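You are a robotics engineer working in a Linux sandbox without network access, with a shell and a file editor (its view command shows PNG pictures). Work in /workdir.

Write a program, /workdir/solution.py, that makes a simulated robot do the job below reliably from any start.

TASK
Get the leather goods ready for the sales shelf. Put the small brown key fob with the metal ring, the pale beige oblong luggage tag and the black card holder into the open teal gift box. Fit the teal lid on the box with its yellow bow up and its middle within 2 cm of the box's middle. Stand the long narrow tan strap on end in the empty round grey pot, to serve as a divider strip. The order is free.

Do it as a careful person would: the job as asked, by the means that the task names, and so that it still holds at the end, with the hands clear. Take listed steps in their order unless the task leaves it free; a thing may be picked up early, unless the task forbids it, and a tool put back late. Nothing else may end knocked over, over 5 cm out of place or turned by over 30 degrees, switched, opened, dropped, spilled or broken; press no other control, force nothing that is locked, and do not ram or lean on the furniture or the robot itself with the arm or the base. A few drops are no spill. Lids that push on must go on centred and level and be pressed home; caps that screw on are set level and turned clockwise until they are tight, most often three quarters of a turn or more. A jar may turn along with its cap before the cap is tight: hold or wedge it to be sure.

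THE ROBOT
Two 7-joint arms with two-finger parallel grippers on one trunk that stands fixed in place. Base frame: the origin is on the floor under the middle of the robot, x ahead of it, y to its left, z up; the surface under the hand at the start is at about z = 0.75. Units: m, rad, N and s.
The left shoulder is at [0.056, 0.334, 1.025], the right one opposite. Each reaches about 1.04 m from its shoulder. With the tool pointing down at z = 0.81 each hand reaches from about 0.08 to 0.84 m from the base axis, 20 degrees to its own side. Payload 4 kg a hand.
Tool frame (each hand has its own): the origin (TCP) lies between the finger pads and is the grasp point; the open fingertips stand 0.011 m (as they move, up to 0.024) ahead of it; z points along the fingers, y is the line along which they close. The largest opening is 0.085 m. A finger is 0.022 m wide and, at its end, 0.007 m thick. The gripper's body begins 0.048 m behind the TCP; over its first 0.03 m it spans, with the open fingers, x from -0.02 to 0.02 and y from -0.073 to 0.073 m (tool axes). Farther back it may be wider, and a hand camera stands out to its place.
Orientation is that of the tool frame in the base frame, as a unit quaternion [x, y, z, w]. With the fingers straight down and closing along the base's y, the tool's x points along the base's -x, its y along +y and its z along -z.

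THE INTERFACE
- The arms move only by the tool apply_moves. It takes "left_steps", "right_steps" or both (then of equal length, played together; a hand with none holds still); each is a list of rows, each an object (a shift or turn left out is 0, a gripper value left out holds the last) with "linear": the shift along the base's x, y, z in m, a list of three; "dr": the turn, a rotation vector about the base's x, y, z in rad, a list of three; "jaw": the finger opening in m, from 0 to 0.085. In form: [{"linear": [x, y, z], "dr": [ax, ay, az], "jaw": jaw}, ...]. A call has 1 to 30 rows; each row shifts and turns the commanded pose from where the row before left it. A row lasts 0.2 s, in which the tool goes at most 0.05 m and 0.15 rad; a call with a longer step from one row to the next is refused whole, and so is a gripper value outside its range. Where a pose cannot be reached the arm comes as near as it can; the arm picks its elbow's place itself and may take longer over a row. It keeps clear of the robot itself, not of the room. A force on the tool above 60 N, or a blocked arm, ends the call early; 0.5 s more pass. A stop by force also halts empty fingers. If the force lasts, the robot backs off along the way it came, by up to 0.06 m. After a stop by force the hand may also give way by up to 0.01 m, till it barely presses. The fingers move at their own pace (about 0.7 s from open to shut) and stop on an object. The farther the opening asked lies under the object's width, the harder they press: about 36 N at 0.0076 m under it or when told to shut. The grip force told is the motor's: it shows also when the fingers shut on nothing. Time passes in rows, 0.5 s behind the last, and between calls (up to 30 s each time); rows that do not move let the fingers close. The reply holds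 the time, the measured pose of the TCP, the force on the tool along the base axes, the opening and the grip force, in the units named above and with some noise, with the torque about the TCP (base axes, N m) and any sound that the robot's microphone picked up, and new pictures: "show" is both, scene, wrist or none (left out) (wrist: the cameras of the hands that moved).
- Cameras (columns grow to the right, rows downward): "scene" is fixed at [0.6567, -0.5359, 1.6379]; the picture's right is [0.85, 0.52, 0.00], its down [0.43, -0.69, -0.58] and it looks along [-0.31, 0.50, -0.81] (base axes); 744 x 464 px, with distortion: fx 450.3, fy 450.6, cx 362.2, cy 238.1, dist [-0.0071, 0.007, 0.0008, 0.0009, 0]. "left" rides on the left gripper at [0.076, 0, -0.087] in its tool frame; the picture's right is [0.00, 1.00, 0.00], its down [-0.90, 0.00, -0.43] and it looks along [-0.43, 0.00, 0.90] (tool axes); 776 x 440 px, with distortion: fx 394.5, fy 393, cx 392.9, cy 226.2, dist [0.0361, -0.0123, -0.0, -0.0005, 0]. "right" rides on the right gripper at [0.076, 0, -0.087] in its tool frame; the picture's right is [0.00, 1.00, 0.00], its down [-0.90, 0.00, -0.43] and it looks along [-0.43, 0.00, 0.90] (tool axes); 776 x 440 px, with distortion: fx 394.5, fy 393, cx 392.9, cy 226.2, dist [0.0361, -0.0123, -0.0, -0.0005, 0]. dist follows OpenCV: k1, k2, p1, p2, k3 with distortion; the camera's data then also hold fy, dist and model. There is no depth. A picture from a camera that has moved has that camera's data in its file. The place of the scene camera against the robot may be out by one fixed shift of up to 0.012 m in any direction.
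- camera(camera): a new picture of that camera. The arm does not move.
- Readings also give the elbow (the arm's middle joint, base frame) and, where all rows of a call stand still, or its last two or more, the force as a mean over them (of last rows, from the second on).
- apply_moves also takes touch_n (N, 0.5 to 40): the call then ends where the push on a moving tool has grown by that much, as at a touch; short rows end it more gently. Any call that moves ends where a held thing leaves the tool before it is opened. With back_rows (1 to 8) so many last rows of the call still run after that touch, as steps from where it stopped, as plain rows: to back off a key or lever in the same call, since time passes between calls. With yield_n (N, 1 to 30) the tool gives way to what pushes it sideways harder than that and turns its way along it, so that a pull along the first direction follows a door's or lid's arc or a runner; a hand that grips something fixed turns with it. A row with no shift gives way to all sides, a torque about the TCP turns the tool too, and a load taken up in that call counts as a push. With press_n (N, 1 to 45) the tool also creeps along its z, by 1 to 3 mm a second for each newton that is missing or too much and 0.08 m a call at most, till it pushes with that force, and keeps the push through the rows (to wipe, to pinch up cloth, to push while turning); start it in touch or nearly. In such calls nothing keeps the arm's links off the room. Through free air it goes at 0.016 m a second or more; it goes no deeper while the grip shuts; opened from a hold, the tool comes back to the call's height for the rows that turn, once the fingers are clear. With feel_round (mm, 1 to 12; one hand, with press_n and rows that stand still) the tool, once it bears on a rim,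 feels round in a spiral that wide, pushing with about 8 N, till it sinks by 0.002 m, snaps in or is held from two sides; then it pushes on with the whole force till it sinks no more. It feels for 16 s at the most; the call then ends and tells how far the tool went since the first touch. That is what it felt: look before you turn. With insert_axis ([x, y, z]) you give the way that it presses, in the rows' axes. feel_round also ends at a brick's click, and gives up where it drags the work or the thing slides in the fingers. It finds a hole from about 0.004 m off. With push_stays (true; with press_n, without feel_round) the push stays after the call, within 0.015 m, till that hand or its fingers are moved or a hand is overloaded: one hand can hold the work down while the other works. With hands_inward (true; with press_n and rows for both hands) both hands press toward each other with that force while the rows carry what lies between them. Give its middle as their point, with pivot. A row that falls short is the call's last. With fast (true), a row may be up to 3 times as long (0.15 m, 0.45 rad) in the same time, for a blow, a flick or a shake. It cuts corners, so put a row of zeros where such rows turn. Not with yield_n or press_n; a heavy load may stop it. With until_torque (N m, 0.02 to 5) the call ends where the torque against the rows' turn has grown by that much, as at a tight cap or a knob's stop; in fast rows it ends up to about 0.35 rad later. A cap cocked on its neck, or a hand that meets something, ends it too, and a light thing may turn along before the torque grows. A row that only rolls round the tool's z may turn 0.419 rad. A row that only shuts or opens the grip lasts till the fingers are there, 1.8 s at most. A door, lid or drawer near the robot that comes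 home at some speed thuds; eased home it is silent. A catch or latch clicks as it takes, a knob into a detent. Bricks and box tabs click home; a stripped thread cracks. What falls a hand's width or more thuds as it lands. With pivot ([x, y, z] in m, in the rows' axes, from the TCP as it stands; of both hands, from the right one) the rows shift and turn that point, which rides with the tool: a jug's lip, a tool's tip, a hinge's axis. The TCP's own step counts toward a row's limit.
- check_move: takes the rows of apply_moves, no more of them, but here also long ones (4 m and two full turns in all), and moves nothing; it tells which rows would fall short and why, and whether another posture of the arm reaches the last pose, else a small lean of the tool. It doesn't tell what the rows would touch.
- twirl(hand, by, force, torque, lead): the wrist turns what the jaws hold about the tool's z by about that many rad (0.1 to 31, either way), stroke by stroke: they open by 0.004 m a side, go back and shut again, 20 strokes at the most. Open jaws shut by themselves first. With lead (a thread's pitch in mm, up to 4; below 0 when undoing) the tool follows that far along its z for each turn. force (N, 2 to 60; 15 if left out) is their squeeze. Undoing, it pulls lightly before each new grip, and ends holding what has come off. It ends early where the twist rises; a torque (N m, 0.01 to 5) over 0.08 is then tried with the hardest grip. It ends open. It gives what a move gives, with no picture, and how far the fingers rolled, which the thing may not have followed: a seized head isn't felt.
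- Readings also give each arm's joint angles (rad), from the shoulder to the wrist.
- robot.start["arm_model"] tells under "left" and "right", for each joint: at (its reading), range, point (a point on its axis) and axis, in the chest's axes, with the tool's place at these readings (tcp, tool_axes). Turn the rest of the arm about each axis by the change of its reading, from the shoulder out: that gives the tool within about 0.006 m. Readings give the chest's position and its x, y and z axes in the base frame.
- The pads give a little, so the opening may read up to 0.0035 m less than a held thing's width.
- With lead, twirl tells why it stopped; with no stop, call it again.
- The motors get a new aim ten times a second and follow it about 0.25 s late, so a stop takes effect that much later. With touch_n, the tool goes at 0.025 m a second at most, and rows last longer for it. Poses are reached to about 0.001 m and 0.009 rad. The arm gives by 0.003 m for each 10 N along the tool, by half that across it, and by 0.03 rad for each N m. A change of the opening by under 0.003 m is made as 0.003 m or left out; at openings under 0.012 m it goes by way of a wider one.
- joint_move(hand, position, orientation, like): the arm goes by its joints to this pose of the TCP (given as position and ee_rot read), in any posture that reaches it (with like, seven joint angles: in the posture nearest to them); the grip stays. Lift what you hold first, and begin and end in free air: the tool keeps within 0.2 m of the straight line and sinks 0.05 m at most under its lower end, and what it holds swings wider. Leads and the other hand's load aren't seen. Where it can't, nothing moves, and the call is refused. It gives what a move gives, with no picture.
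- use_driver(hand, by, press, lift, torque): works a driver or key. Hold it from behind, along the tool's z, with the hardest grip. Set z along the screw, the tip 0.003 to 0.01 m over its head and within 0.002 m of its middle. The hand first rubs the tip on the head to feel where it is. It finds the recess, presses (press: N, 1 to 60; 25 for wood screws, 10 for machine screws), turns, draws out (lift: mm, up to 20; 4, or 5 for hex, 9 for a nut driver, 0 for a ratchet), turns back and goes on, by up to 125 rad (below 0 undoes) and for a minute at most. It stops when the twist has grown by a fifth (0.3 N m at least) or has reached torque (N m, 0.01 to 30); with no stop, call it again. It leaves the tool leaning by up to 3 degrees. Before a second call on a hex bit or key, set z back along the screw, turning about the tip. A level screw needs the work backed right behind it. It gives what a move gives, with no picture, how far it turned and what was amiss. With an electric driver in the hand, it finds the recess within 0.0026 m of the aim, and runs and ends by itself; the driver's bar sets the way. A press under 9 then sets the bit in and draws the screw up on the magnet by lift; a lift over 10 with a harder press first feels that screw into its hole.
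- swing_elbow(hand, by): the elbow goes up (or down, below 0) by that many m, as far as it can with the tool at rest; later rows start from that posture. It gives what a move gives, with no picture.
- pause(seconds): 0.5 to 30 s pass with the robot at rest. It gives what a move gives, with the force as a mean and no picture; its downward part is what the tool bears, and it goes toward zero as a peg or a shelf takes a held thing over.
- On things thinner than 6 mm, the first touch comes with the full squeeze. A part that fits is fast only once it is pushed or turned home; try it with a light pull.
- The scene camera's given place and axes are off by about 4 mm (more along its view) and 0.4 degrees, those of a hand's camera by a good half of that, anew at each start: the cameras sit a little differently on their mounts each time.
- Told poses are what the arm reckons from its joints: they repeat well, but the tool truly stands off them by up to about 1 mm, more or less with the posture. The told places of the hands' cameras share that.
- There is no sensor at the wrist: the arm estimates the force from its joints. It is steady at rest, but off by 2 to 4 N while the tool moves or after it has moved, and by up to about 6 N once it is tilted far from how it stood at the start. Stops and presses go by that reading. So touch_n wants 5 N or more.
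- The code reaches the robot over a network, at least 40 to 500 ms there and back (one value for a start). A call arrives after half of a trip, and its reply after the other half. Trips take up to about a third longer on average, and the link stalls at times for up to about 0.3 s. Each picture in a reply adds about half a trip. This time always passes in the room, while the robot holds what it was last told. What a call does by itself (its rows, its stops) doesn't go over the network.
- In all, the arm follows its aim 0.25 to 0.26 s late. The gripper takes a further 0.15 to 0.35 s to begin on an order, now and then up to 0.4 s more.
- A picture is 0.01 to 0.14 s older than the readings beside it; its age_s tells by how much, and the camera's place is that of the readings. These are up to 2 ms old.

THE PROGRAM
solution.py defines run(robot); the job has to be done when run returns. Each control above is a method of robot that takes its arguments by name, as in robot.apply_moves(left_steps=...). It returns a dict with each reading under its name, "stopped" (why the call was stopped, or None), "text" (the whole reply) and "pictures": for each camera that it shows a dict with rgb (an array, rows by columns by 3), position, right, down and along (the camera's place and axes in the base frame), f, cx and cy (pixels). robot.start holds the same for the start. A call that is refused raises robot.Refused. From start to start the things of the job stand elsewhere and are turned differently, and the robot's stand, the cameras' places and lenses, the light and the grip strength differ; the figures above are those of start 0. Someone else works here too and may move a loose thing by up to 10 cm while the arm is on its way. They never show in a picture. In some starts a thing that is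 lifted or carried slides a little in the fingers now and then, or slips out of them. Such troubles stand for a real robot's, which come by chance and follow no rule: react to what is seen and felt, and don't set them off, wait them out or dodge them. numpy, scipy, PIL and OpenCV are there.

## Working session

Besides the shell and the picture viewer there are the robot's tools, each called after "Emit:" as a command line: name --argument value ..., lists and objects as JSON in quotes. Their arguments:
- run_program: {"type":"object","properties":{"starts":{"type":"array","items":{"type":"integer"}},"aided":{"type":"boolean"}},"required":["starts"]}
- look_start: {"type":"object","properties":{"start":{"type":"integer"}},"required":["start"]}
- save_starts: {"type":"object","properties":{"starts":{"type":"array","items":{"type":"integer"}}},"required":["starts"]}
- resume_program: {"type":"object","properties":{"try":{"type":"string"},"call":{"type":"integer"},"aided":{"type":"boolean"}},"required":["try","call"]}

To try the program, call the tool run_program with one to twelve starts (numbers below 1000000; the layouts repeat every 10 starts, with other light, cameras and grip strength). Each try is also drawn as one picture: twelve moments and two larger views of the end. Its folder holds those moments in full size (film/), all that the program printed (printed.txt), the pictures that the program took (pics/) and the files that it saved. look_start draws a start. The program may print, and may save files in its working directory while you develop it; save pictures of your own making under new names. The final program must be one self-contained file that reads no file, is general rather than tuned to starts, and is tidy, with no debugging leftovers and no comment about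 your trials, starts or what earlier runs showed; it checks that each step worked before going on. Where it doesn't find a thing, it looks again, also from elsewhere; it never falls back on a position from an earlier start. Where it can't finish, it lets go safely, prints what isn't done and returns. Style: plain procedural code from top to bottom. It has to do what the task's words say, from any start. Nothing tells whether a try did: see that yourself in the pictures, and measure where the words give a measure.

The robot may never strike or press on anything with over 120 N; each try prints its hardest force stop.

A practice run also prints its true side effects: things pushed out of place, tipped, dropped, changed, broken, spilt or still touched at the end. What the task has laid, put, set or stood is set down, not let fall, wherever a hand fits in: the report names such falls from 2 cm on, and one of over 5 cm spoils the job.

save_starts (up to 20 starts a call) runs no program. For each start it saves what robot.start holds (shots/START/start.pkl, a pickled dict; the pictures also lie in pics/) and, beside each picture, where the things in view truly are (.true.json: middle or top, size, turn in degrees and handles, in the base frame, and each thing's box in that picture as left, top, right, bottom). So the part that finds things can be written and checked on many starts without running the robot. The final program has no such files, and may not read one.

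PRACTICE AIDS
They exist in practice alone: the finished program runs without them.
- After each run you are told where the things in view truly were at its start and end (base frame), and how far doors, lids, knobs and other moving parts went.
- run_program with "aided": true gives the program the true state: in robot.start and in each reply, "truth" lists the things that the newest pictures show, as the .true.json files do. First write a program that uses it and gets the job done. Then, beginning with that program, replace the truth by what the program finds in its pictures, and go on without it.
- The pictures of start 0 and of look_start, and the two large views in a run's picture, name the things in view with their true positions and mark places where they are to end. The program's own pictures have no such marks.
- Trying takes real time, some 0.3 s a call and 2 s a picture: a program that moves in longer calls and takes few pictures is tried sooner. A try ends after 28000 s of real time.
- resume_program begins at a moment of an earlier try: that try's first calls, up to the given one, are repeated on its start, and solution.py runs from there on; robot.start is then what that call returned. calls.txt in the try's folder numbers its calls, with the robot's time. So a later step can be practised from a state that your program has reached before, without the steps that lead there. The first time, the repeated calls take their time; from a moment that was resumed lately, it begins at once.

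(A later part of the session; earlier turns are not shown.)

```bash
cd /workdir && sed -n 1,480p dev/sol.py
```

```text
"""Pack the key fob, luggage tag and card holder into the gift box, fit its lid and stand the strap in the pot."""
from contextlib import suppress

import cv2
import numpy as np
from scipy.optimize import least_squares
from scipy.spatial.transform import Rotation

TABLE = 0.75
CLEAR = TABLE + 0.21                      # height at which a hand and its load pass over the things
AREA = (0.22, 0.88, -0.62, 0.62)          # x and y limits of the search
CELL = 0.003                              # side of a cell in the map of the bare table
UP = np.array([0.0, 0.0, 1.0])
SIDE = {'left': 1, 'right': -1}
GOODS = ('card holder', 'luggage tag', 'key fob')
FACES = ('card holder', 'upturned card holder')
TALL = ('box', 'lid', 'pot')
RIM = TABLE + 0.097                       # height of the box's rim
FLOOR = 0.004                             # thickness of the box's and the pot's bottom
LID_DEPTH = 0.026                         # how far the lid goes down over the rim
REACH = 0.69                              # how far from its shoulder a hand can work, pointing down
POSTURE = [0, 0.1, 0, 1.6, 0, 1.4, 2.0]   # joint angles of a resting arm, elbow up and far from all limits

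# A stance is the tool's (x, y, z, yaw, tilt, roll); at zero angles the fingers point down, the camera on the
# robot's side. These are the left hand's; the right hand's are their mirror images.
REST = (0.38, 0.36, 1.12, 1.2, 0, 0)
SURVEY = ((0.36, 0.25, 1.17, 0, 0, 0), (0.47, 0.2, 1.1, 0, 0, 0), (0.46, 0.27, 1.1, np.pi, 0, 0),
          (0.45, 0.25, 0.95, np.pi, 0, 0), (0.44, 0.25, 0.95, 0, 0, 0))
LOOKOUTS = ((0.38, 0.05, 1.15, 0, 0, 0), (0.56, 0.02, 1.1, 0, 0, 0), (0.52, 0.02, 1.1, np.pi, 0, 0),
            (0.46, 0.3, 1.12, np.pi / 2, 0, 0), (0.38, 0.3, 1.15, 0.1, 0, 0))

# Colours as ranges of (log R/G, log B/G, log G), counted from the colour of the cutting mat.
COLOURS = {
    'brown': ((0.55, -0.60, -2.0), (0.90, -0.20, -0.1)),
    'tan': ((0.42, -0.58, -1.5), (0.68, -0.24, 0.3)),
    'shaded tan': ((0.42, -0.60, -2.6), (0.90, -0.20, 0.3)),
    'beige': ((0.31, -0.40, -1.2), (0.48, -0.15, 0.6)),
    'yellow': ((0.12, -1.30, -1.3), (0.55, -0.15, 0.9)),
    'black': ((0.12, -0.15, -3.0), (0.36, 0.10, -0.7)),
    'grey': ((0.13, -0.13, -1.5), (0.31, 0.05, 0.8)),
    'white': ((0.05, -0.10, -0.3), (0.31, 0.10, 0.8)),
    'teal': ((-3.0, -0.10, -2.2), (-0.11, 0.18, 0.4)),
    'slate': ((-0.25, -0.03, -3.5), (0.17, 0.28, -0.6)),
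    'mat': ((-0.10, -0.08, -0.8), (0.13, 0.08, 0.7)),
}


# ---------------------------------------------------------------- geometry

def turn(vector):
    return Rotation.from_rotvec(vector).as_matrix()


def pose_of(position, axes=np.eye(3)):
    pose = np.eye(4)
    pose[:3, :3], pose[:3, 3] = axes, position
    return pose


def flat_pose(position, yaw):
    return pose_of(position, turn(UP * yaw))


def carry(pose, points):
    return np.asarray(points) @ pose[:3, :3].T + pose[:3, 3]


def yaw_of(pose):
    return np.arctan2(pose[1, 0], pose[0, 0])


def heading(yaw):
    return np.array([np.cos(yaw), np.sin(yaw), 0.0])


def nearest(angle, period, wanted):
    """The angle plus the whole number of periods that brings it nearest to the wanted one."""
    return angle + np.round((wanted - angle) / period) * period


def lattice(xs, ys, zs):
    return np.stack(np.meshgrid(xs, ys, zs, indexing='ij'), -1).reshape(-1, 3).astype(float)


def patch(half_x, half_y, z, nx, ny):
    return lattice(np.linspace(-half_x, half_x, nx), np.linspace(-half_y, half_y, ny), [z])


def sides(half_x, half_y, z, corner=0.0, step=0.003):
    """Points along the straight sides of a rectangle, each followed by its outward normal."""
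    rows = []
    for sign in (-1, 1):
        for x in np.linspace(corner - half_x, half_x - corner, max(3, int(2 * (half_x - corner) / step))):
            rows.append([x, sign * half_y, z, 0, sign, 0])
        for y in np.linspace(corner - half_y, half_y - corner, max(3, int(2 * (half_y - corner) / step))):
            rows.append([sign * half_x, y, z, sign, 0, 0])
    return np.array(rows)


def circle(radius, z, count):
    normals = np.array([heading(angle) for angle in np.arange(count) * 2 * np.pi / count])
    return np.hstack([normals * radius + UP * z, normals])


# ---------------------------------------------------------------- the things
# A thing's frame lies on its underside, with x along its length.
#   half, height, body: the room that it takes up      period: the turn after which it looks the same
#   colour, core, z: its main colour, the half width of the area so coloured and the height of that area
#   marks: (points, colour, whether the points have that colour)
#   edge: its outline, across which tone @ contrast falls by more than step on the way out
#   foot: the height of the outline where a side faces the camera
#   notch: points in it and points beside it, which are darker

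def leather_piece(half_x, half_y, corner, colour):
    return {
        'half': (half_x, half_y), 'height': 0.003, 'period': np.pi, 'colour': colour, 'core': half_y, 'z': 0.003,
        'body': sides(half_x, half_y, 0.003, corner / 2, 0.01)[:, :3],
        'marks': [(patch(half_x - 0.005, half_y - 0.004, 0.003, 8, 4), colour, True),
                  (sides(half_x + 0.005, half_y + 0.005, 0.003, 0.005, 0.009)[:, :3], colour, False)],
        'edge': sides(half_x, half_y, 0.0028, corner, 0.002), 'foot': 0.0002, 'contrast': (1, -1, 0), 'step': 0.2}


def key_fob():
    """Found by its leather part, which tapers from a round tail to the ring on the -x side."""
    edge, tail = sides(0.025, 0.0107, 0.0028, 0.004, 0.002), circle(0.0114, 0.0028, 36) + [0.0136, 0, 0, 0, 0, 0]
    edge[:, 1] *= 1 + 5 * edge[:, 0]
    return {
        **leather_piece(0.025, 0.011, 0.006, 'brown'), 'half': (0.047, 0.0135), 'height': 0.007, 'period': 2 * np.pi,
        'body': np.vstack([patch(0.036, 0.0135, 0.003, 5, 2), patch(0.047, 0.005, 0.003, 2, 2)]),
        'edge': np.vstack([edge[edge[:, 0] < 0.0136], tail[tail[:, 0] > 0.015]])}


def card_holder():
    """Found by its black pocket; the thin grey flap stands out on the +y side."""
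    edge = sides(0.0503, 0.0293, 0, 0.005, 0.002)
    edge[:, 2] = 0.0044 + edge[:, 1] * 0.062
    ring = sides(0.056, 0.035, 0.003, 0.005, 0.01)
    return {
        'half': (0.051, 0.04), 'height': 0.007, 'period': 2 * np.pi, 'colour': 'black', 'core': 0.029, 'z': 0.004,
        'body': np.vstack([lattice([-0.0505, 0.0505], [-0.028, 0, 0.035], [0.003]),
                           lattice([-0.041, 0, 0.041], [-0.0295, 0.044], [0.003])]),
        'marks': [(patch(0.045, 0.021, 0.004, 8, 5) - [0, 0.003, 0], 'black', True),
                  (ring[ring[:, 4] < 1, :3], 'black', False),
                  (patch(0.04, 0.002, 0.001, 8, 2) + [0, 0.036, 0], 'grey', True)],
        'edge': edge[(edge[:, 4] < 1) | (abs(edge[:, 0]) > 0.04)], 'foot': 0.0005, 'contrast': (0, 0, -1), 'step': 0.2,
        'notch': (patch(0.004, 0.002, 0.003, 3, 3) + [0, 0.0255, 0],
                  lattice([-0.019, -0.016, 0.016, 0.019], [0.023, 0.026], [0.006]))}


def upturned_card_holder():
    """Black all over; the flap's wavy edge may lie on either side."""
    piece = leather_piece(0.0503, 0.0373, 0.008, 'black')
    edge = piece['edge'][(piece['edge'][:, 4] == 0) | (abs(piece['edge'][:, 0]) < 0.018)] + [0, 0, 0.002, 0, 0, 0]
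    return {**piece, 'height': 0.007, 'z': 0.005, 'edge': edge, 'foot': 0.002, 'contrast': (0, 0, -1)}


def box_lid():
    """The ribbon runs along y."""
    plain = [-0.063, -0.05, -0.035, 0.035, 0.05, 0.063]
    edge = sides(0.0694, 0.0694, 0.027, 0.008)
    return {
        'half': (0.0695, 0.0695), 'height': 0.052, 'period': np.pi, 'colour': 'teal', 'core': 0.069, 'z': 0.029,
        'body': lattice([-0.0695, 0.0695], [-0.0695, 0.0695], [0, 0.028]),
        'marks': [(lattice(plain, plain, [0.029]), 'teal', True),
                  (lattice([-0.004, 0.004], [-0.063, -0.054, -0.045, 0.045, 0.054, 0.063], [0.029]), 'yellow', True),
                  (sides(0.09, 0.09, 0.012, 0.01, 0.02)[:, :3], 'teal', False)],
        'edge': edge[abs(edge[:, 0]) > 0.013], 'foot': 0.0, 'contrast': (-1, 0, 0), 'step': 0.08}


def gift_box():
    """Found by its grey inside, which ends at the thin teal rim."""
    return {
        'half': (0.0655, 0.0655), 'height': 0.097, 'period': np.pi / 2, 'colour': 'grey', 'core': 0.064, 'z': 0.097,
        'body': lattice([-0.0655, 0.0655], [-0.0655, 0.0655], [0, 0.097]),
        'marks': [(sides(0.058, 0.058, 0.097, 0, 0.012)[:, :3], 'grey', True),
                  (patch(0.04, 0.04, 0.097, 4, 4), 'mat', False),
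                  (sides(0.07, 0.07, 0.097, 0, 0.012)[:, :3], 'grey', False)],
        'edge': sides(0.0641, 0.0641, 0.097, 0.003), 'contrast': (1, 0, 0), 'step': 0.06}


def round_pot():
    """Found by its dark mouth."""
    return {
        'half': (0, 0), 'radius': 0.032, 'height': 0.085, 'period': 0.1, 'colour': 'slate', 'core': 0.03, 'z': 0.085,
        'body': np.vstack([circle(0.032, 0, 12), circle(0.032, 0.085, 12)])[:, :3],
        'marks': [(np.vstack([circle(0.025, 0.085, 20), circle(0.012, 0.085, 8)])[:, :3], 'slate', True),
                  (circle(0.038, 0.085, 24)[:, :3], 'slate', False)],
        'edge': circle(0.031, 0.085, 60), 'contrast': (0, 0, -1), 'step': 0.2}


THINGS = {
    'card holder': card_holder(),
    'upturned card holder': upturned_card_holder(),
    'luggage tag': leather_piece(0.05, 0.03, 0.008, 'beige'),
    'key fob': key_fob(),
    'strap': leather_piece(0.065, 0.015, 0.007, 'tan'),
    'lid': box_lid(),
    'box': gift_box(),
    'pot': round_pot(),
}

# How each is taken: its width in the fingers, the opening before, the height of the fingertips on it, the tool's
# skew and roll against it, and the choices of (shift along the thing, tilt), best first.
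UPRIGHT = ((0, 0), (0, 0.2), (0, -0.2))
GRIPS = {
    'card holder': {'width': 0.0592, 'open': 0.07, 'z': 0, 'skew': 0, 'roll': -0.035, 'choices': UPRIGHT},
    'upturned card holder': {'width': 0.0745, 'open': 0.085, 'z': 0, 'skew': 0, 'roll': 0, 'choices': ((0.033, 0.4),)},
    'luggage tag': {'width': 0.0595, 'open': 0.072, 'z': 0, 'skew': 0, 'roll': 0, 'choices': UPRIGHT},
    'key fob': {'width': 0.0224, 'open': 0.036, 'z': 0, 'skew': 0, 'roll': 0, 'choices': UPRIGHT},
    'strap': {'width': 0.0295, 'open': 0.044, 'z': 0, 'skew': 0, 'roll': 0, 'choices': ((-0.04, -0.26), (-0.04, -0.1))},
    'lid': {'width': 0.018, 'open': 0.04, 'z': 0.029, 'skew': 0.13, 'roll': 0, 'choices': ((0, 0),)},
}


# ---------------------------------------------------------------- the hand

def fingertip(width):
    """How far the fingertips stand ahead of the tool's origin at this opening."""
    return np.sqrt(0.0575 ** 2 - (width / 2 - 0.0055) ** 2) - 0.033


def finger_blocks(width):
    """Both fingers as tapered blocks in the tool frame; each end of a block is (x0, x1, y0, y1, z)."""
    tip, pad, knuckle = fingertip(width), width / 2, 0.063 + width * 0.07
    finger = [((-0.011, 0.011, pad, pad + 0.007, tip), (-0.011, 0.011, pad, pad + 0.015, tip - 0.035)),
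              ((-0.014, 0.014, pad, pad + 0.015, tip - 0.033), (-0.014, 0.014, pad, pad + 0.031, tip - 0.047)),
              ((-0.014, 0.014, pad, pad + 0.031, tip - 0.047), (-0.014, 0.014, 0.03, knuckle, -0.07)),
              ((-0.02, 0.02, pad + 0.006, pad + 0.018, tip - 0.04), (-0.02, 0.02, 0.008, 0.025, -0.078)),
              ((-0.014, 0.014, 0.03, knuckle, -0.07), (-0.014, 0.014, 0.03, knuckle, -0.09))]
    return finger + [[(x0, x1, -y1, -y0, z) for x0, x1, y0, y1, z in block] for block in finger]


def hand_points(width):
    """Points that fill the fingers, the palm, the camera and the wrist."""
    body = [((-0.0375, 0.0375, -0.0375, 0.0375, -0.075), (-0.046, 0.046, -0.046, 0.046, -0.135)),
            ((-0.065, 0.096, -0.021, 0.021, -0.082), (-0.065, 0.096, -0.021, 0.021, -0.12)),
            ((-0.046, 0.08, -0.046, 0.046, -0.135), (-0.046, 0.08, -0.046, 0.046, -0.17))]
    points = []
    for front, back in np.array(finger_blocks(width) + body):
        for x0, x1, y0, y1, z in np.linspace(front, back, 2 + int(abs(front[4] - back[4]) / 0.012)):
            points.append(lattice(np.linspace(x0, x1, 2 + int((x1 - x0) / 0.016)),
                                  np.linspace(y0, y1, 2 + int((y1 - y0) / 0.016)), [z]))
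    return np.vstack(points)


def stance_pose(stance):
    return pose_of(stance[:3], Rotation.from_euler('ZYX', stance[3:] + np.pi * np.array([0, 1, 0])).as_matrix())


def stance_of(pose, yaw):
    """The stance for a pose of the tool, within half a turn of the given yaw."""
    return np.r_[pose[:3, 3], nearest(np.arctan2(-pose[1, 0], -pose[0, 0]), 2 * np.pi, yaw),
                 np.arcsin(pose[2, 0]), np.arctan2(-pose[2, 1], -pose[2, 2])]


def at_height(stance, z):
    return np.r_[stance[:2], z, stance[3:]]


def shifted(stance, shift):
    return np.r_[stance[:3] + shift, stance[3:]]


def mirrored(hand, stance):
    return np.array(stance, float) * [1, SIDE[hand], 1, SIDE[hand], 1, 1]


def other(hand):
    return 'left' if hand == 'right' else 'right'


def from_shoulder(hand, position):
    return position[..., :3] - np.array([0.06, SIDE[hand] * 0.33, 1.025])


def wrist_yaw(hand, position, turned):
    """The yaw at which the wrist, working at this position, stands so far from the start of its one full turn."""
    way = from_shoulder(hand, position)
    return np.arctan2(way[1], way[0]) + SIDE[hand] * turned


def drawn_in(hand, stance):
    """The downward stance, brought as much nearer to the shoulder as the arm's length asks."""
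    wrist = from_shoulder(hand, stance) + 0.31 * UP
    share = np.sqrt(0.715 ** 2 - wrist[2] ** 2) / np.hypot(*wrist[:2])
    return shifted(stance, min(0, share - 1) * wrist * [1, 1, 0])


# ---------------------------------------------------------------- pictures

def project(view, points):
    local = (np.asarray(points) - view['eye']) @ view['axes']
    depth = np.maximum(local[..., 2], 0.01)
    x, y = np.clip(local[..., 0] / depth, -1.8, 1.8), np.clip(local[..., 1] / depth, -1.8, 1.8)
    k1, k2, p1, p2, k3 = view['dist']
    r2 = np.minimum(x * x + y * y, 2)
    gain = 1 + r2 * (k1 + r2 * (k2 + r2 * k3))
    return np.stack([view['cx'] + view['f'] * (x * gain + 2 * p1 * x * y + p2 * (r2 + 2 * x * x)),
                     view['cy'] + view['fy'] * (y * gain + p1 * (r2 + 2 * y * y) + 2 * p2 * x * y)], -1)


def sample(image, pixels):
    pixels = pixels.astype(np.float32)
    return cv2.remap(image, pixels[..., 0], pixels[..., 1], cv2.INTER_LINEAR)


def mask_at(mask, pixels):
    """The mask at these pixels, False outside the picture."""
    column, row = np.moveaxis(np.rint(pixels).astype(int), -1, 0)
    inside = (column >= 0) & (column < mask.shape[1]) & (row >= 0) & (row < mask.shape[0])
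    return inside & mask[np.where(inside, row, 0), np.where(inside, column, 0)]


def level_grid(step, z=TABLE, area=AREA):
    x, y = np.meshgrid(np.arange(area[0], area[1], step), np.arange(area[2], area[3], step))
    return np.stack([x, y, np.full(x.shape, z)], -1)


def hide(view, corners, margin):
    """The view without the pixels that the hull of these corners covers."""
    mask = view['clear'].astype(np.uint8)
    hull = cv2.convexHull(np.rint(project(view, corners)).astype(np.int32))
    cv2.fillConvexPoly(mask, hull, 0)
    cv2.polylines(mask, [hull], True, 0, 2 * margin)
    return {**view, 'clear': mask > 0}


def remount(view, mount):
    """The view after a small shift and turn of the camera on its mount."""
    return {**view, 'eye': view['eye'] + view['axes'] @ mount[:3], 'axes': view['axes'] @ turn(mount[3:])}


def make_view(picture, tool, width, mount, mat):
    """A picture as tones counted from the mat's, with its camera and the pixels that the fingers leave clear."""
    red, green, blue = cv2.split(np.log(cv2.GaussianBlur(picture['rgb'].astype(np.float32), (0, 0), 0.7) + 4))
    view = remount({
        'eye': np.array(picture['position'], float),
        'axes': np.array([picture['right'], picture['down'], picture['along']], float).T,
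        'f': picture['f'], 'fy': picture.get('fy', picture['f']), 'cx': picture['cx'], 'cy': picture['cy'],
        'dist': picture.get('dist', [0.0] * 5), 'tool': tool,
        'tone': np.dstack([red - green, blue - green, green]) - np.float32(mat),
        'clear': np.pad(np.ones(np.array(green.shape) - 2, bool), 1)}, mount)
    for block in finger_blocks(width):
        view = hide(view, carry(tool, np.vstack([lattice(end[:2], end[2:4], end[4:]) for end in block])), 3)
    return view


def coloured(view, colour):
    return (cv2.inRange(view['tone'], *COLOURS[colour]) > 0) & view['clear']


def light_at(view, points):
    """The brightness of those of the points that are in view."""
    pixels = project(view, points)
    return sample(view['tone'], pixels[None])[0, mask_at(view['clear'], pixels), 2]


def mat_tone(views):
    """The commonest greenish tone on the table."""
    tones = []
    for view in views:
        pixels = project(view, level_grid(0.006))
        tones.append(sample(view['tone'], pixels)[mask_at(view['clear'], pixels)])
    tones = np.vstack(tones)
    tones = tones[(tones[:, 0] < -0.08) & (tones[:, 0] > -0.45) & (tones[:, 2] > 4)]
    mat = np.median(tones, 0)
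    for _ in range(5):
        mat = np.median(tones[np.hypot(*(tones - mat)[:, :2].T) < 0.08], 0)
    return mat


def texture_matches(first, second, half=13, reach=14):
    """Pairs of places, in pixels, at which two maps of the table show the same texture."""
    mask = np.pad((first[1] & second[1])[30:-30, 30:-30], 30)
    corners = cv2.goodFeaturesToTrack(np.clip(first[0], -0.1, 0.1), 150, 0.05, 15, mask=mask, blockSize=9)
    pairs, wide = [], half + reach
    for x, y in [] if corners is None else corners[:, 0].astype(int):
        score = cv2.matchTemplate(second[0][y - wide:y + wide + 1, x - wide:x + wide + 1],
                                  first[0][y - half:y + half + 1, x - half:x + half + 1], cv2.TM_CCOEFF_NORMED)
        _, best, _, (i, j) = cv2.minMaxLoc(score)
        if best > 0.85 and 0 < i < 2 * reach and 0 < j < 2 * reach:
            before, after = score[[j, j - 1], [i - 1, i]], score[[j, j + 1], [i + 1, i]]
            fine = (after - before) / (2 * np.maximum(2 * best - before - after, 1e-6))
            pairs.append([[x, y], fine + [x + i - reach, y + j - reach]])
    return np.array(pairs)


def find_mount(views):
    """The shift and turn of the camera on its mount with which its views of the table agree best."""
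    grid, maps, matches = level_grid(0.001), [], []
    for view in views:
        pixels = project(view, grid)
        light = sample(np.ascontiguousarray(view['tone'][..., 2]), pixels)
        maps.append((cv2.GaussianBlur(light, (0, 0), 1) - cv2.GaussianBlur(light, (0, 0), 4),
                     cv2.erode(mask_at(view['clear'], pixels).astype(np.uint8), np.ones((41, 41), np.uint8))))
    for i in range(len(views)):
        for j in range(i):
            pairs = texture_matches(maps[i], maps[j])
            if len(pairs) > 3:
                places = grid[0, 0] + np.pad(pairs * 0.001, ((0, 0), (0, 0), (0, 1)))
                matches.append([(views[k], (places[:, n] - views[k]['eye']) @ views[k]['axes'])
                                for n, k in enumerate((i, j))])

    def on_table(view, rays, mount):
        view = remount(view, mount)
        rays = rays @ view['axes'].T
        return (view['eye'] + rays * (TABLE - view['eye'][2]) / rays[:, 2:])[:, :2].ravel()

    def misfit(mount):
        gaps = [(on_table(*first, mount) - on_table(*second, mount)) / 0.0005 for first, second in matches]
        return np.concatenate(gaps + [mount / 0.004])

    mount = np.zeros(6)
    for scale in (4, 1):
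        mount = least_squares(misfit, mount, loss='cauchy', f_scale=scale, x_scale=0.001).x
    return mount


# ---------------------------------------------------------------- finding a thing in a picture

LYING = np.array([0.02, 0.02, 1e-5, 1e-5, 1e-5, 0.3])
GRIPPED = np.array([0.02, 0.02, 0.01, 1e-5, 0.1, 0.3])
LOOSE = np.array([0.02, 0.02, 0.01, 0.1, 0.1, 0.3])


def colour_agreement(view, thing, poses):
    """For each pose: how well the colours agree with the thing's marks, and which share of it is in view."""
    agreement, seen = [], []
    for points, colour, wanted in thing['marks']:
        pixels = project(view, points @ poses[:, :3, :3].transpose(0, 2, 1) + poses[:, None, :3, 3])
        clear = mask_at(view['clear'], pixels)
        right = clear & (mask_at(coloured(view, colour), pixels) == wanted)
        agreement.append((right.sum(1) + 1) / (clear.sum(1) + 1))
        seen.append(clear.mean(1))
    return np.prod(agreement, 0), seen[0]


def likely_poses(view, thing, base, area):
    """The few poses in the area at which the colours suggest the thing, lying flat at the height base."""
    step = thing['core'] / 10 + 0.002
    grid = level_grid(step, base + thing['z'], area)
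    pixels, size = project(view, grid), (int(thing['core'] * 1.6 / step) | 1,) * 2
    shown = cv2.blur(mask_at(coloured(view, thing['colour']), pixels).astype(np.float32), size)
    clear = cv2.blur(mask_at(view['clear'], pixels).astype(np.float32), size)
    spots = grid[(shown > 0.45 * clear) & (clear > 0.1)] - UP * thing['z']
    if not len(spots):
        return []
    yaws = np.arange(0, thing['period'], 0.11)
    poses = np.tile([flat_pose(np.zeros(3), yaw) for yaw in yaws], (len(spots), 1, 1))
    poses[:, :3, 3] = np.repeat(spots, len(yaws), 0)
    agreement, seen = np.hstack([colour_agreement(view, thing, poses[i:i + 5000]) for i in range(0, len(poses), 5000)])
    score, found = agreement * np.minimum(1, seen / 0.6), []
    while len(found) < 4 and score.max() > 0.2:
        found.append(poses[score.argmax()])
        near = np.linalg.norm(poses[:, :3, 3] - found[-1][:3, 3], axis=1) < 0.02
        score[near & (poses[:, :3, 0] @ found[-1][:3, 0] > 0)] = 0
    return found


def find_edges(view, thing, pose, reach):
    """Search across the thing's outline for the picture's edges. For each point of the outline this gives the point,
    the edge's pixel, the direction of the search, the pixels to a millimetre, and whether it is visible and found."""
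    edge, normal = thing['edge'][:, :3].copy(), thing['edge'][:, 3:] @ pose[:3, :3].T
    edge[np.sum((view['eye'] - carry(pose, edge)) * normal, 1) > 0, 2] = thing.get('foot', thing['z'])
    points = carry(pose, edge)
    pixels = project(view, points)
    along = project(view, points + np.cross(pose[:3, 2], normal) * 0.001) - pixels
    across = along[:, ::-1] * [1, -1] / np.maximum(np.linalg.norm(along, axis=1, keepdims=True), 1e-9)
    per_mm = np.sum((project(view, points + normal * 0.001) - pixels) * across, 1)
    across *= np.sign(per_mm)[:, None]
    span = int(2 * max(2, reach * 1000 * np.median(abs(per_mm)))) + 4
    line = pixels[:, None] + np.arange(-span, span + 1)[:, None] / 2 * across[:, None]
    clear, profile = mask_at(view['clear'], line), sample(view['tone'] @ np.float32(thing['contrast']), line)
    fall = (profile[:, :-6] - profile[:, 6:]) * (clear[:, :-6] & clear[:, 6:])
    peak = fall[:, 1:-1].argmax(1) + 1
    before, top, after = (fall[np.arange(len(edge)), peak + k] for k in (-1, 0, 1))
    fine = np.clip((after - before) / (2 * np.maximum(2 * top - before - after, 1e-6)), -1, 1)
    visible = clear[:, span - 4:span + 5].all(1)
    target = pixels + ((peak + 3 - span + fine) / 2)[:, None] * across
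    return edge, target, across, abs(per_mm), visible, visible & (top > thing['step'])
```

```bash
cd /workdir && sed -n 480,930p dev/sol.py
```

```text
    return edge, target, across, abs(per_mm), visible, visible & (top > thing['step'])


def fit_thing(view, name, pose, freedom=LYING, reaches=(0.007, 0.004, 0.002)):
    """Pull the thing's outline onto the picture's edges; freedom is how far the pose may give along and about its
    axes. Returns the pose, how well outline and colours agree (0 to 1) and the share of the outline in view."""
    thing, start, change = THINGS[name], pose, np.zeros(6)
    for reach in reaches:
        edge, target, across, per_mm, visible, found = find_edges(view, thing, pose, reach)
        if found.sum() < 10:
            return pose, 0.0, visible.mean()

        def misfit(change):
            pixels = project(view, carry(start @ pose_of(change[:3], turn(change[3:])), edge))
            return np.r_[np.sum((pixels - target) * across, 1)[found], change / freedom]

        scale = max(0.7, reach * 250 * np.median(per_mm))
        change = least_squares(misfit, change, loss='cauchy', f_scale=scale, x_scale=freedom).x
        pose = start @ pose_of(change[:3], turn(change[3:]))
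    fitting = np.sum(abs(misfit(change)[:-6]) < np.maximum(1, reach * 500 * per_mm[found])) / visible.sum()
    return pose, fitting * colour_agreement(view, thing, pose[None])[0][0], visible.mean()


def notch_shows(view, thing, pose):
    if 'notch' not in thing:
        return True
    inside, beside = (np.median(sample(view['tone'], project(view, carry(pose, [points])))[0, :, 2])
                      for points in thing['notch'])
    return inside > beside + 0.2


def sightings(view, name, area=AREA, least_visible=0.7, base=TABLE):
    """The poses at which the view shows the thing, as (score, pose). On the table it lies flat."""
    found = []
    for pose in likely_poses(view, THINGS[name], base, area):
        if base > TABLE:
            pose, _, _ = fit_thing(view, name, pose, LOOSE, (0.014, 0.01))
        pose, quality, visible = fit_thing(view, name, pose, LOOSE if base > TABLE else LYING)
        enough = 0.45 if name in TALL else 0.45 + 1.5 * (1 - visible)
        if quality > enough and visible > least_visible and notch_shows(view, THINGS[name], pose):
            found.append((quality * visible, pose))
    return found


def best_of(found):
    """The pose of the best sighting; sightings at the same place back each other up."""
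    scores, poses = (np.array(column) for column in zip(*found))
    together = np.linalg.norm(poses[:, None, :3, 3] - poses[:, :3, 3], axis=2) < 0.01
    return poses[np.argmax(4 * scores + together @ scores)]


def around(pose, reach):
    return pose[0, 3] - reach, pose[0, 3] + reach, pose[1, 3] - reach, pose[1, 3] + reach


# ---------------------------------------------------------------- moving and looking

def tool_pose(job, hand):
    reading = job['reading']
    return pose_of(reading[hand + '_position'], Rotation.from_quat(reading[hand + '_ee_rot']).as_matrix())


def opening(job, hand):
    return job['reading'][hand + '_gripper_width']


def grips(job, hand):
    return job['reading'][hand + '_grasp_force'] > 8 and opening(job, hand) > 0.002


def holds(job, hand, name):
    return grips(job, hand) and abs(opening(job, hand) - GRIPS[name]['width']) < 0.004


def steps_along(path, step=0.04, swing=0.14):
    """The path of stances, filled in so that no shift is longer than step and no turn wider than swing."""
    stances = [path[0]]
    for start, end in zip(path, path[1:]):
        change = end - start
        count = int(max(np.linalg.norm(change[:3]) / step, np.linalg.norm(change[3:]) / swing)) + 1
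        stances += list(np.linspace(start, end, count + 1)[1:])
    return np.array(stances)


def swept(path, points):
    """Where the points of the tool frame are at each small step of the path."""
    stances = steps_along(path, 0.02, 0.1)
    axes = Rotation.from_euler('ZYX', stances[:, 3:] + [0, np.pi, 0]).as_matrix()
    return np.asarray(points) @ axes.transpose(0, 2, 1) + stances[:, None, :3]


def rows_along(stances):
    poses = [stance_pose(stance) for stance in stances]
    return [{'linear': (end - start)[:3, 3].tolist(),
             'dr': Rotation.from_matrix(end[:3, :3] @ start[:3, :3].T).as_rotvec().tolist()}
            for start, end in zip(poses, poses[1:])]


def arrived(job, hand, stance):
    """Whether the hand is at the stance; the commanded stance is kept in step either way."""
    gap = np.linalg.inv(stance_pose(stance)) @ tool_pose(job, hand)
    there = (not job['reading']['stopped'] and np.linalg.norm(gap[:3, 3]) < 0.007
             and Rotation.from_matrix(gap[:3, :3]).magnitude() < 0.03)
    job['aim'][hand] = stance if there else stance_of(tool_pose(job, hand), (job['aim'][hand][3] + stance[3]) / 2)
    return there


def touched(job):
    return 'force on the tool changed' in (job['reading']['stopped'] or '')


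def move(job, hand, *path, jaw=None, step=0.04, touch=None):
    """Go straight from stance to stance. True if the hand got to the last.
    With touch, a move straight down stops at a push of so many newtons."""
    stances = steps_along([job['aim'][hand], *path], step)
    for i in range(0, len(stances) - 1, 30):
        part = stances[i:i + 31]
        rows = rows_along(part)
        if jaw is not None:
            rows[0]['jaw'] = jaw
        job['reading'] = job['robot'].apply_moves(**{hand + '_steps': rows}, **({'touch_n': touch} if touch else {}))
        if not arrived(job, hand, part[-1]):
            if touched(job):
                job['aim'][hand] = at_height(part[-1], job['aim'][hand][2])
            return False
    return True


def move_both(job, stance):
    """Bring the left hand to the stance and the right hand to its mirror image, with open fingers."""
    rows = {hand: rows_along(steps_along([job['aim'][hand], mirrored(hand, stance)])) for hand in SIDE}
    count = max(len(own) for own in rows.values())
    for own in rows.values():
        own += [{'linear': [0, 0, 0]}] * (count - len(own))
        own[0]['jaw'] = 0.085
    for i in range(0, count, 30):
        job['reading'] = job['robot'].apply_moves(**{hand + '_steps': rows[hand][i:i + 30] for hand in SIDE})
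    for hand in SIDE:
        arrived(job, hand, mirrored(hand, stance))


def set_jaw(job, hand, width):
    job['reading'] = job['robot'].apply_moves(**{hand + '_steps': [{'jaw': width}] + [{'linear': [0, 0, 0]}] * 2})


def rise(job, hand, z=CLEAR):
    """Go straight up to the height, on from wherever a stop ends the move."""
    for _ in range(3):
        if job['aim'][hand][2] < z - 0.002:
            move(job, hand, at_height(job['aim'][hand], z), step=0.025)


def rest(job, hand):
    """Bring the hand to its resting place, and unwind the arm if it has strayed from its plain posture."""
    stance = mirrored(hand, REST)
    if np.linalg.norm(job['aim'][hand] - stance) > 0.01:
        rise(job, hand)
        move(job, hand, stance)
    if abs(np.subtract(job['reading'][hand + '_joint angles'], POSTURE)).max() > 0.6:
        orientation = Rotation.from_matrix(stance_pose(stance)[:3, :3]).as_quat()
        with suppress(job['robot'].Refused):
            job['reading'] = job['robot'].joint_move(
                hand=hand, position=stance[:3].tolist(), orientation=orientation.tolist(), like=POSTURE)
            arrived(job, hand, stance)


def travel(job, hand, stance, jaw=None):
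    """Go over everything to a stance in free air, with the other hand out of the way."""
    rest(job, other(hand))
    rise(job, hand)
    return move(job, hand, stance, jaw=jaw)


def in_reach(job, hand, path):
    stances = steps_along([job['aim'][hand], *path], 0.06, 0.2)
    rows = rows_along(stances[np.linspace(0, len(stances) - 1, min(len(stances), 31)).round().astype(int)])
    return 'every row is in reach' in job['robot'].check_move(**{hand + '_steps': rows})['text']


def settle(job, hand):
    """Let the hand come to rest, and count its further moves from where it then is."""
    job['reading'] = job['robot'].pause(seconds=0.5)
    job['aim'][hand] = np.r_[tool_pose(job, hand)[:3, 3], job['aim'][hand][3:]]


def snapshot(job, hand):
    settle(job, hand)
    return job['robot'].camera(camera=hand)['pictures'][hand], tool_pose(job, hand), opening(job, hand)


def look(job, hand):
    return make_view(*snapshot(job, hand), job['mount'][hand], job['mat'][hand])


def past_tall_things(job, view, name=None):
    """The view without what the tops of the box, the lid and the pot cover, unless the thing is one of these."""
    for tall in TALL:
        if name not in TALL and tall in job['where']:
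            body = THINGS[tall]['body']
            view = hide(view, carry(job['where'][tall], body[body[:, 2] > 0]), 2)
    return view


def map_table(job, view):
    """Add to the map where the view shows the bare table, and return those pixels."""
    view = past_tall_things(job, view)
    bare = (coloured(view, 'mat') | coloured(view, 'white')).astype(np.uint8)
    bare = cv2.morphologyEx(bare, cv2.MORPH_CLOSE, np.ones((11, 11), np.uint8)) > 0
    job['table'] = job['table'] | mask_at(bare, project(view, level_grid(CELL)))
    return bare


def survey(job):
    """Look over the table with both hands, calibrate their cameras on it and note where the things are."""
    shots = {hand: [] for hand in SIDE}
    for stance in SURVEY:
        move_both(job, stance)
        for hand in SIDE:
            shots[hand].append(snapshot(job, hand))
    move_both(job, REST)
    for hand in SIDE:
        views = [make_view(*shot, np.zeros(6), np.zeros(3)) for shot in shots[hand]]
        job['mat'][hand], job['mount'][hand] = mat_tone(views), find_mount(views)
        job['survey'] += [make_view(*shot, job['mount'][hand], job['mat'][hand]) for shot in shots[hand][:3]]
    for name in (*TALL, *GOODS, 'strap'):
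        found = [sighting for view in job['survey'] for sighting in sightings(past_tall_things(job, view, name), name)]
        if found:
            job['where'][name] = job['surveyed'][name] = best_of(found)
    for view in job['survey']:
        view['bare'] = map_table(job, view)


def near(job, name, target):
    return all(thing in job['where'] for thing in (name, target)) and np.linalg.norm(
        job['where'][name][:2, 3] - job['where'][target][:2, 3]) < 0.15


def notice(job, view, name, least_visible=0.7):
    """Note where the view shows the thing, if it does: near its last place if that is known, else anywhere.
    A poor likeness of a piece counts only on what was bare table. Once they have been moved, the lid may lie on the
    box and the card holder on either face."""
    area = around(job['where'][name], 0.16) if name in job['where'] else AREA
    for face in FACES if name in FACES and FACES[0] in job['moved'] else [name]:
        found = sightings(past_tall_things(job, view, name), face, area, least_visible)
        found = [(score, pose) for score, pose in found if name in TALL or score > 0.7
                 or is_table(job, carry(pose, THINGS[face]['marks'][0][0])).mean() > 0.5]
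        if name == 'lid' and name in job['moved'] and 'box' in job['where']:
            found += sightings(view, name, around(job['where']['box'], 0.14), least_visible, RIM - LID_DEPTH / 2)
        if found:
            job['where'].pop(name, None)
            job['where'][face] = best_of(found)
            return True
    return False


def look_down(job, hand, position, yaw):
    travel(job, hand, drawn_in(hand, np.r_[position[:2], CLEAR + 0.03, yaw, 0, 0]), 0.085)
    view = look(job, hand)
    map_table(job, view)
    return view


def nearer_hand(position):
    return 'left' if position[1] > 0 else 'right'


def find_stray(job, views, name):
    """The middle of a patch of the piece's colour that the views show over what was bare table, or None.
    This finds a piece that leans on something or lies askew on it."""
    thing, last = THINGS[name], job['where'][name]
    ground = level_grid(0.004, TABLE, around(last, 0.16))
    points = ground + np.arange(0.003, 0.07, 0.005)[:, None, None, None] * UP
    votes = sum(mask_at(coloured(view, thing['colour']), project(view, points)).astype(int) for view in views)
    votes *= is_open(job, ground.reshape(-1, 3), [name, 'lid']).reshape(ground.shape[:2])
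    for least in (4, 3, 2):
        level = (votes >= least).sum((1, 2)).argmax()
        _, patches = cv2.connectedComponents((votes[level] >= least).astype(np.uint8))
        sizes = np.bincount(patches.ravel(), minlength=2)[1:]
        if sizes.max() * 0.004 ** 2 > thing['half'][0] * thing['core']:
            return points[level][patches == sizes.argmax() + 1].mean(0)
    return None


def search(job, name):
    """Look for the thing from all sides of its last place, square to the box's walls, then over the whole table.
    A piece that has slipped and doesn't lie flat is slid to open table, to be found there next time."""
    hand, views = 'left', []
    if name in job['where']:
        last = job['where'][name][:3, 3]
        hand = nearer_hand(last)
        first = nearest(yaw_of(job['where'].get('box', np.eye(4))), np.pi / 2, wrist_yaw(hand, last, 0.8))
        for yaw in first + SIDE[hand] * np.arange(4) * np.pi / 2:
            spot = last - 0.07 * heading(yaw)
            views.append(look_down(job, hand, spot, np.clip(yaw, *sorted(wrist_yaw(hand, spot, np.array([0.2, 6]))))))
            if notice(job, views[-1], name):
                return True
        stray = find_stray(job, views, name) if name in job['moved'] and name != 'lid' else None
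        if stray is not None:
            job['where'][name] = flat_pose(np.r_[stray[:2], TABLE], yaw_of(job['where'][name]))
            make_room(job, hand, name, stray[2] - TABLE + 0.02)
            return False
        del job['where'][name]
    for hand in (hand, other(hand)):
        for stance in LOOKOUTS:
            travel(job, hand, mirrored(hand, stance), 0.085)
            if notice(job, look(job, hand), name):
                return True
    return False


def look_over(job, hand, name, yaw):
    """Look at the thing from above, and at the tall things round it. Returns the view if it shows the thing."""
    view = look_down(job, hand, job['where'][name][:3, 3], yaw)
    for tall in TALL:
        covered = 'lid' in job['moved'] and tall != 'pot' and near(job, 'lid', 'box')
        if tall != name and tall in job['where'] and not covered:
            notice(job, view, tall)
    return view if notice(job, view, name) else None


# ---------------------------------------------------------------- planning

def gaps(places, points, skip=()):
    """For each point: the distance from it, and all above it, to the nearest of the things other than skip.
    Inside a thing it is below zero."""
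    least = np.full(len(points), 0.03)
    for name, pose in places.items():
        if name not in skip:
            thing, local = THINGS[name], (points - pose[:3, 3]) @ pose[:3, :3]
            out = abs(local[:, :2]) - thing['half']
            beside = np.hypot(*np.maximum(out, 0).T) + np.minimum(out.max(1), 0) - thing.get('radius', 0)
            least = np.minimum(least, np.maximum(beside, local[:, 2] - thing['height']))
    return least


def room(job, points, skip):
    return gaps(job['where'], points, skip).min()


def stack_of(job, name):
    """The piece and what it lies on: flat pieces that it overlaps, or the lid if its middle is over that."""
    pose, stack = job['where'][name], [name]
    inner = carry(pose, patch(THINGS[name]['half'][0] - 0.003, THINGS[name]['core'] - 0.003, 0, 9, 5))
    for below, place in job['where'].items():
        points = pose[None, :3, 3] if below == 'lid' else inner
        if below not in ('box', 'pot') and gaps({below: place}, points).min() < 0:
            stack.append(below)
    return stack


def is_table(job, points):
    """For each point: whether the bare table has been seen under it, or a thing of the job stood there."""
    bare = mask_at(job['table'], (points[:, :2] - AREA[::2]) / CELL)
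    return bare | (gaps(job['surveyed'], points * [1, 1, 0] + UP * TABLE) < 0.02)


def is_open(job, points, skip):
    """For each point: whether it has the table under it, with nothing on it other than skip."""
    return is_table(job, points) & (gaps(job['where'], points * [1, 1, 0] + UP * TABLE, skip) > 0.005)


def risk(job, points):
    """A cost for bringing the raised parts of the hand where no picture of the survey saw through to the table,
    and its lowest parts where the table has not been seen bare."""
    height = points[:, 2] - TABLE
    raised, low = points[(height > 0.04) & (height < 0.16)], points[height < 0.015]
    free = np.any([mask_at(view['bare'], project(view, raised)) for view in job['survey']], 0)
    return np.sum(~free) / max(1, len(raised)) + np.sum(~is_table(job, low)) / max(1, len(low)) / 2


def span(job, hand, name):
    return np.hypot(*from_shoulder(hand, job['where'][name][:3, 3])[:2])


def choose_hand(job, name, target):
    """The hand that reaches the thing and has the shorter way to it and to its target."""
    spans = {hand: (span(job, hand, name), span(job, hand, target)) for hand in SIDE}
    return min(SIDE, key=lambda hand: (max(spans[hand][0], REACH), max(spans[hand])))


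def touching(spot, angles, width):
    """The stance in which the fingertips, so far open, just touch a level surface with their middle at the spot."""
    axes = stance_pose(np.r_[0, 0, 0, angles])[:3, :3]
    tips = patch(0.011, width / 2 + 0.005, fingertip(width), 2, 2) @ axes.T
    return np.r_[spot[:2] - tips.mean(0)[:2], spot[2] - tips[:, 2].min(), angles]


def grasps(job, hand, name, pose, skip):
    """The ways to take the thing at this pose, best first, as (cost, the hand's room to all but skip, stance)."""
    grip, found = GRIPS[name], []
    points = hand_points(grip['open'])
    for flip in (0, np.pi):
        for rank, (along, tilt) in enumerate(grip['choices']):
            angles = grip['skew'] + flip, tilt, grip['roll'] * np.cos(flip)
            tool = pose @ stance_pose(touching(heading(flip) * along + UP * grip['z'], angles, grip['open']))
            stance, placed = stance_of(tool, wrist_yaw(hand, pose[:3, 3], np.pi)), carry(tool, points)
            free, turned = room(job, placed, skip), abs(stance[3] - wrist_yaw(hand, pose[:3, 3], 0))
            cost = max(0, 1 - free / 0.015) + 0.5 * (rank > 0) + 2 * risk(job, placed) + 0.05 * abs(turned - 1.9)
            if 0.1 < turned < 2 * np.pi - 0.2:
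                found.append((cost, free, stance))
    return sorted(found, key=lambda grasp: grasp[0])


def failures(stances, stance, slack=np.inf):
    """How many of the failed stances are near this one, and turned by less than slack against it."""
    return sum(np.linalg.norm(stance[:2] - failed[:2]) < 0.1 and np.linalg.norm(stance[3:] - failed[3:]) < slack
               for failed in stances)


def choose_grasp(job, hand, name):
    """The best and least tried way to take the thing; None if it is a piece that had better be slid elsewhere."""
    options = grasps(job, hand, name, job['where'][name], stack_of(job, name))
    for _, free, stance in sorted(options, key=lambda grasp: failures(job['failed'], grasp[2], 0.1)):
        hopeless = name != 'lid' and failures(job['failed'], stance) >= 2
        if free > 0.005 and not hopeless and in_reach(job, hand, [at_height(stance, CLEAR - 0.03), stance]):
            return stance
    return None


def vain_slides(job, name):
    """The earlier slides that left the piece where it is, as (stance, shift)."""
    here = job['where'][name][:3, 3]
    return [(stance, shift) for place, stance, shift in job['slid'] if np.linalg.norm(here - place) < 0.015]


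def slide_shifts(job, hand, name):
    """Shifts that bring a flat piece to open table where the hand has room to take it, best first, as (cost, shift)."""
    pose, thing, stack, found = job['where'][name], THINGS[name], stack_of(job, name), []
    body, outline = carry(pose, thing['body']), carry(pose, sides(*np.add(thing['half'], 0.012), 0, 0, 0.01)[:, :3])
    for distance in (0.02, 0.035, 0.05, 0.07, 0.09, 0.13):
        for way in np.arange(16) * np.pi / 8:
            shift = heading(way) * distance
            passed = np.vstack([body + shift * share for share in (0.25, 0.5, 0.75, 1)])
            if room(job, passed, stack) > min(room(job, body, stack), 0.008) - 0.001:
                free = max(grasp[1] for grasp in grasps(job, hand, name, pose_of(shift) @ pose, [name]))
                taken = sum(1 - is_open(job, outline + shift * share, [name]).mean() for share in (0.5, 1, 1))
                tried = sum(vain @ heading(way) > 0.4 * np.linalg.norm(vain) for _, vain in vain_slides(job, name))
                if free > 0.012:
                    found.append((5 * distance - 20 * min(free, 0.022) + taken + tried / 2, shift))
    return sorted(found, key=lambda slide: slide[0])


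def pressing_spot(job, name, shift):
    """Where to press on a flat piece to slide it: a little ahead of its middle, but not where it lies on something."""
    pose, thing = job['where'][name], THINGS[name]
    spots = carry(pose, np.vstack([thing['marks'][0][0], [0, 0, thing['z']]]) * [0.8, 0.6, 1])
    ahead = pose[:3, 3] + shift / np.linalg.norm(shift) * thing['core'] / 2
    return spots[np.argmin(np.linalg.norm(spots - ahead, axis=1) + ~is_open(job, spots, [name]))]


def slides(job, hand, name):
```

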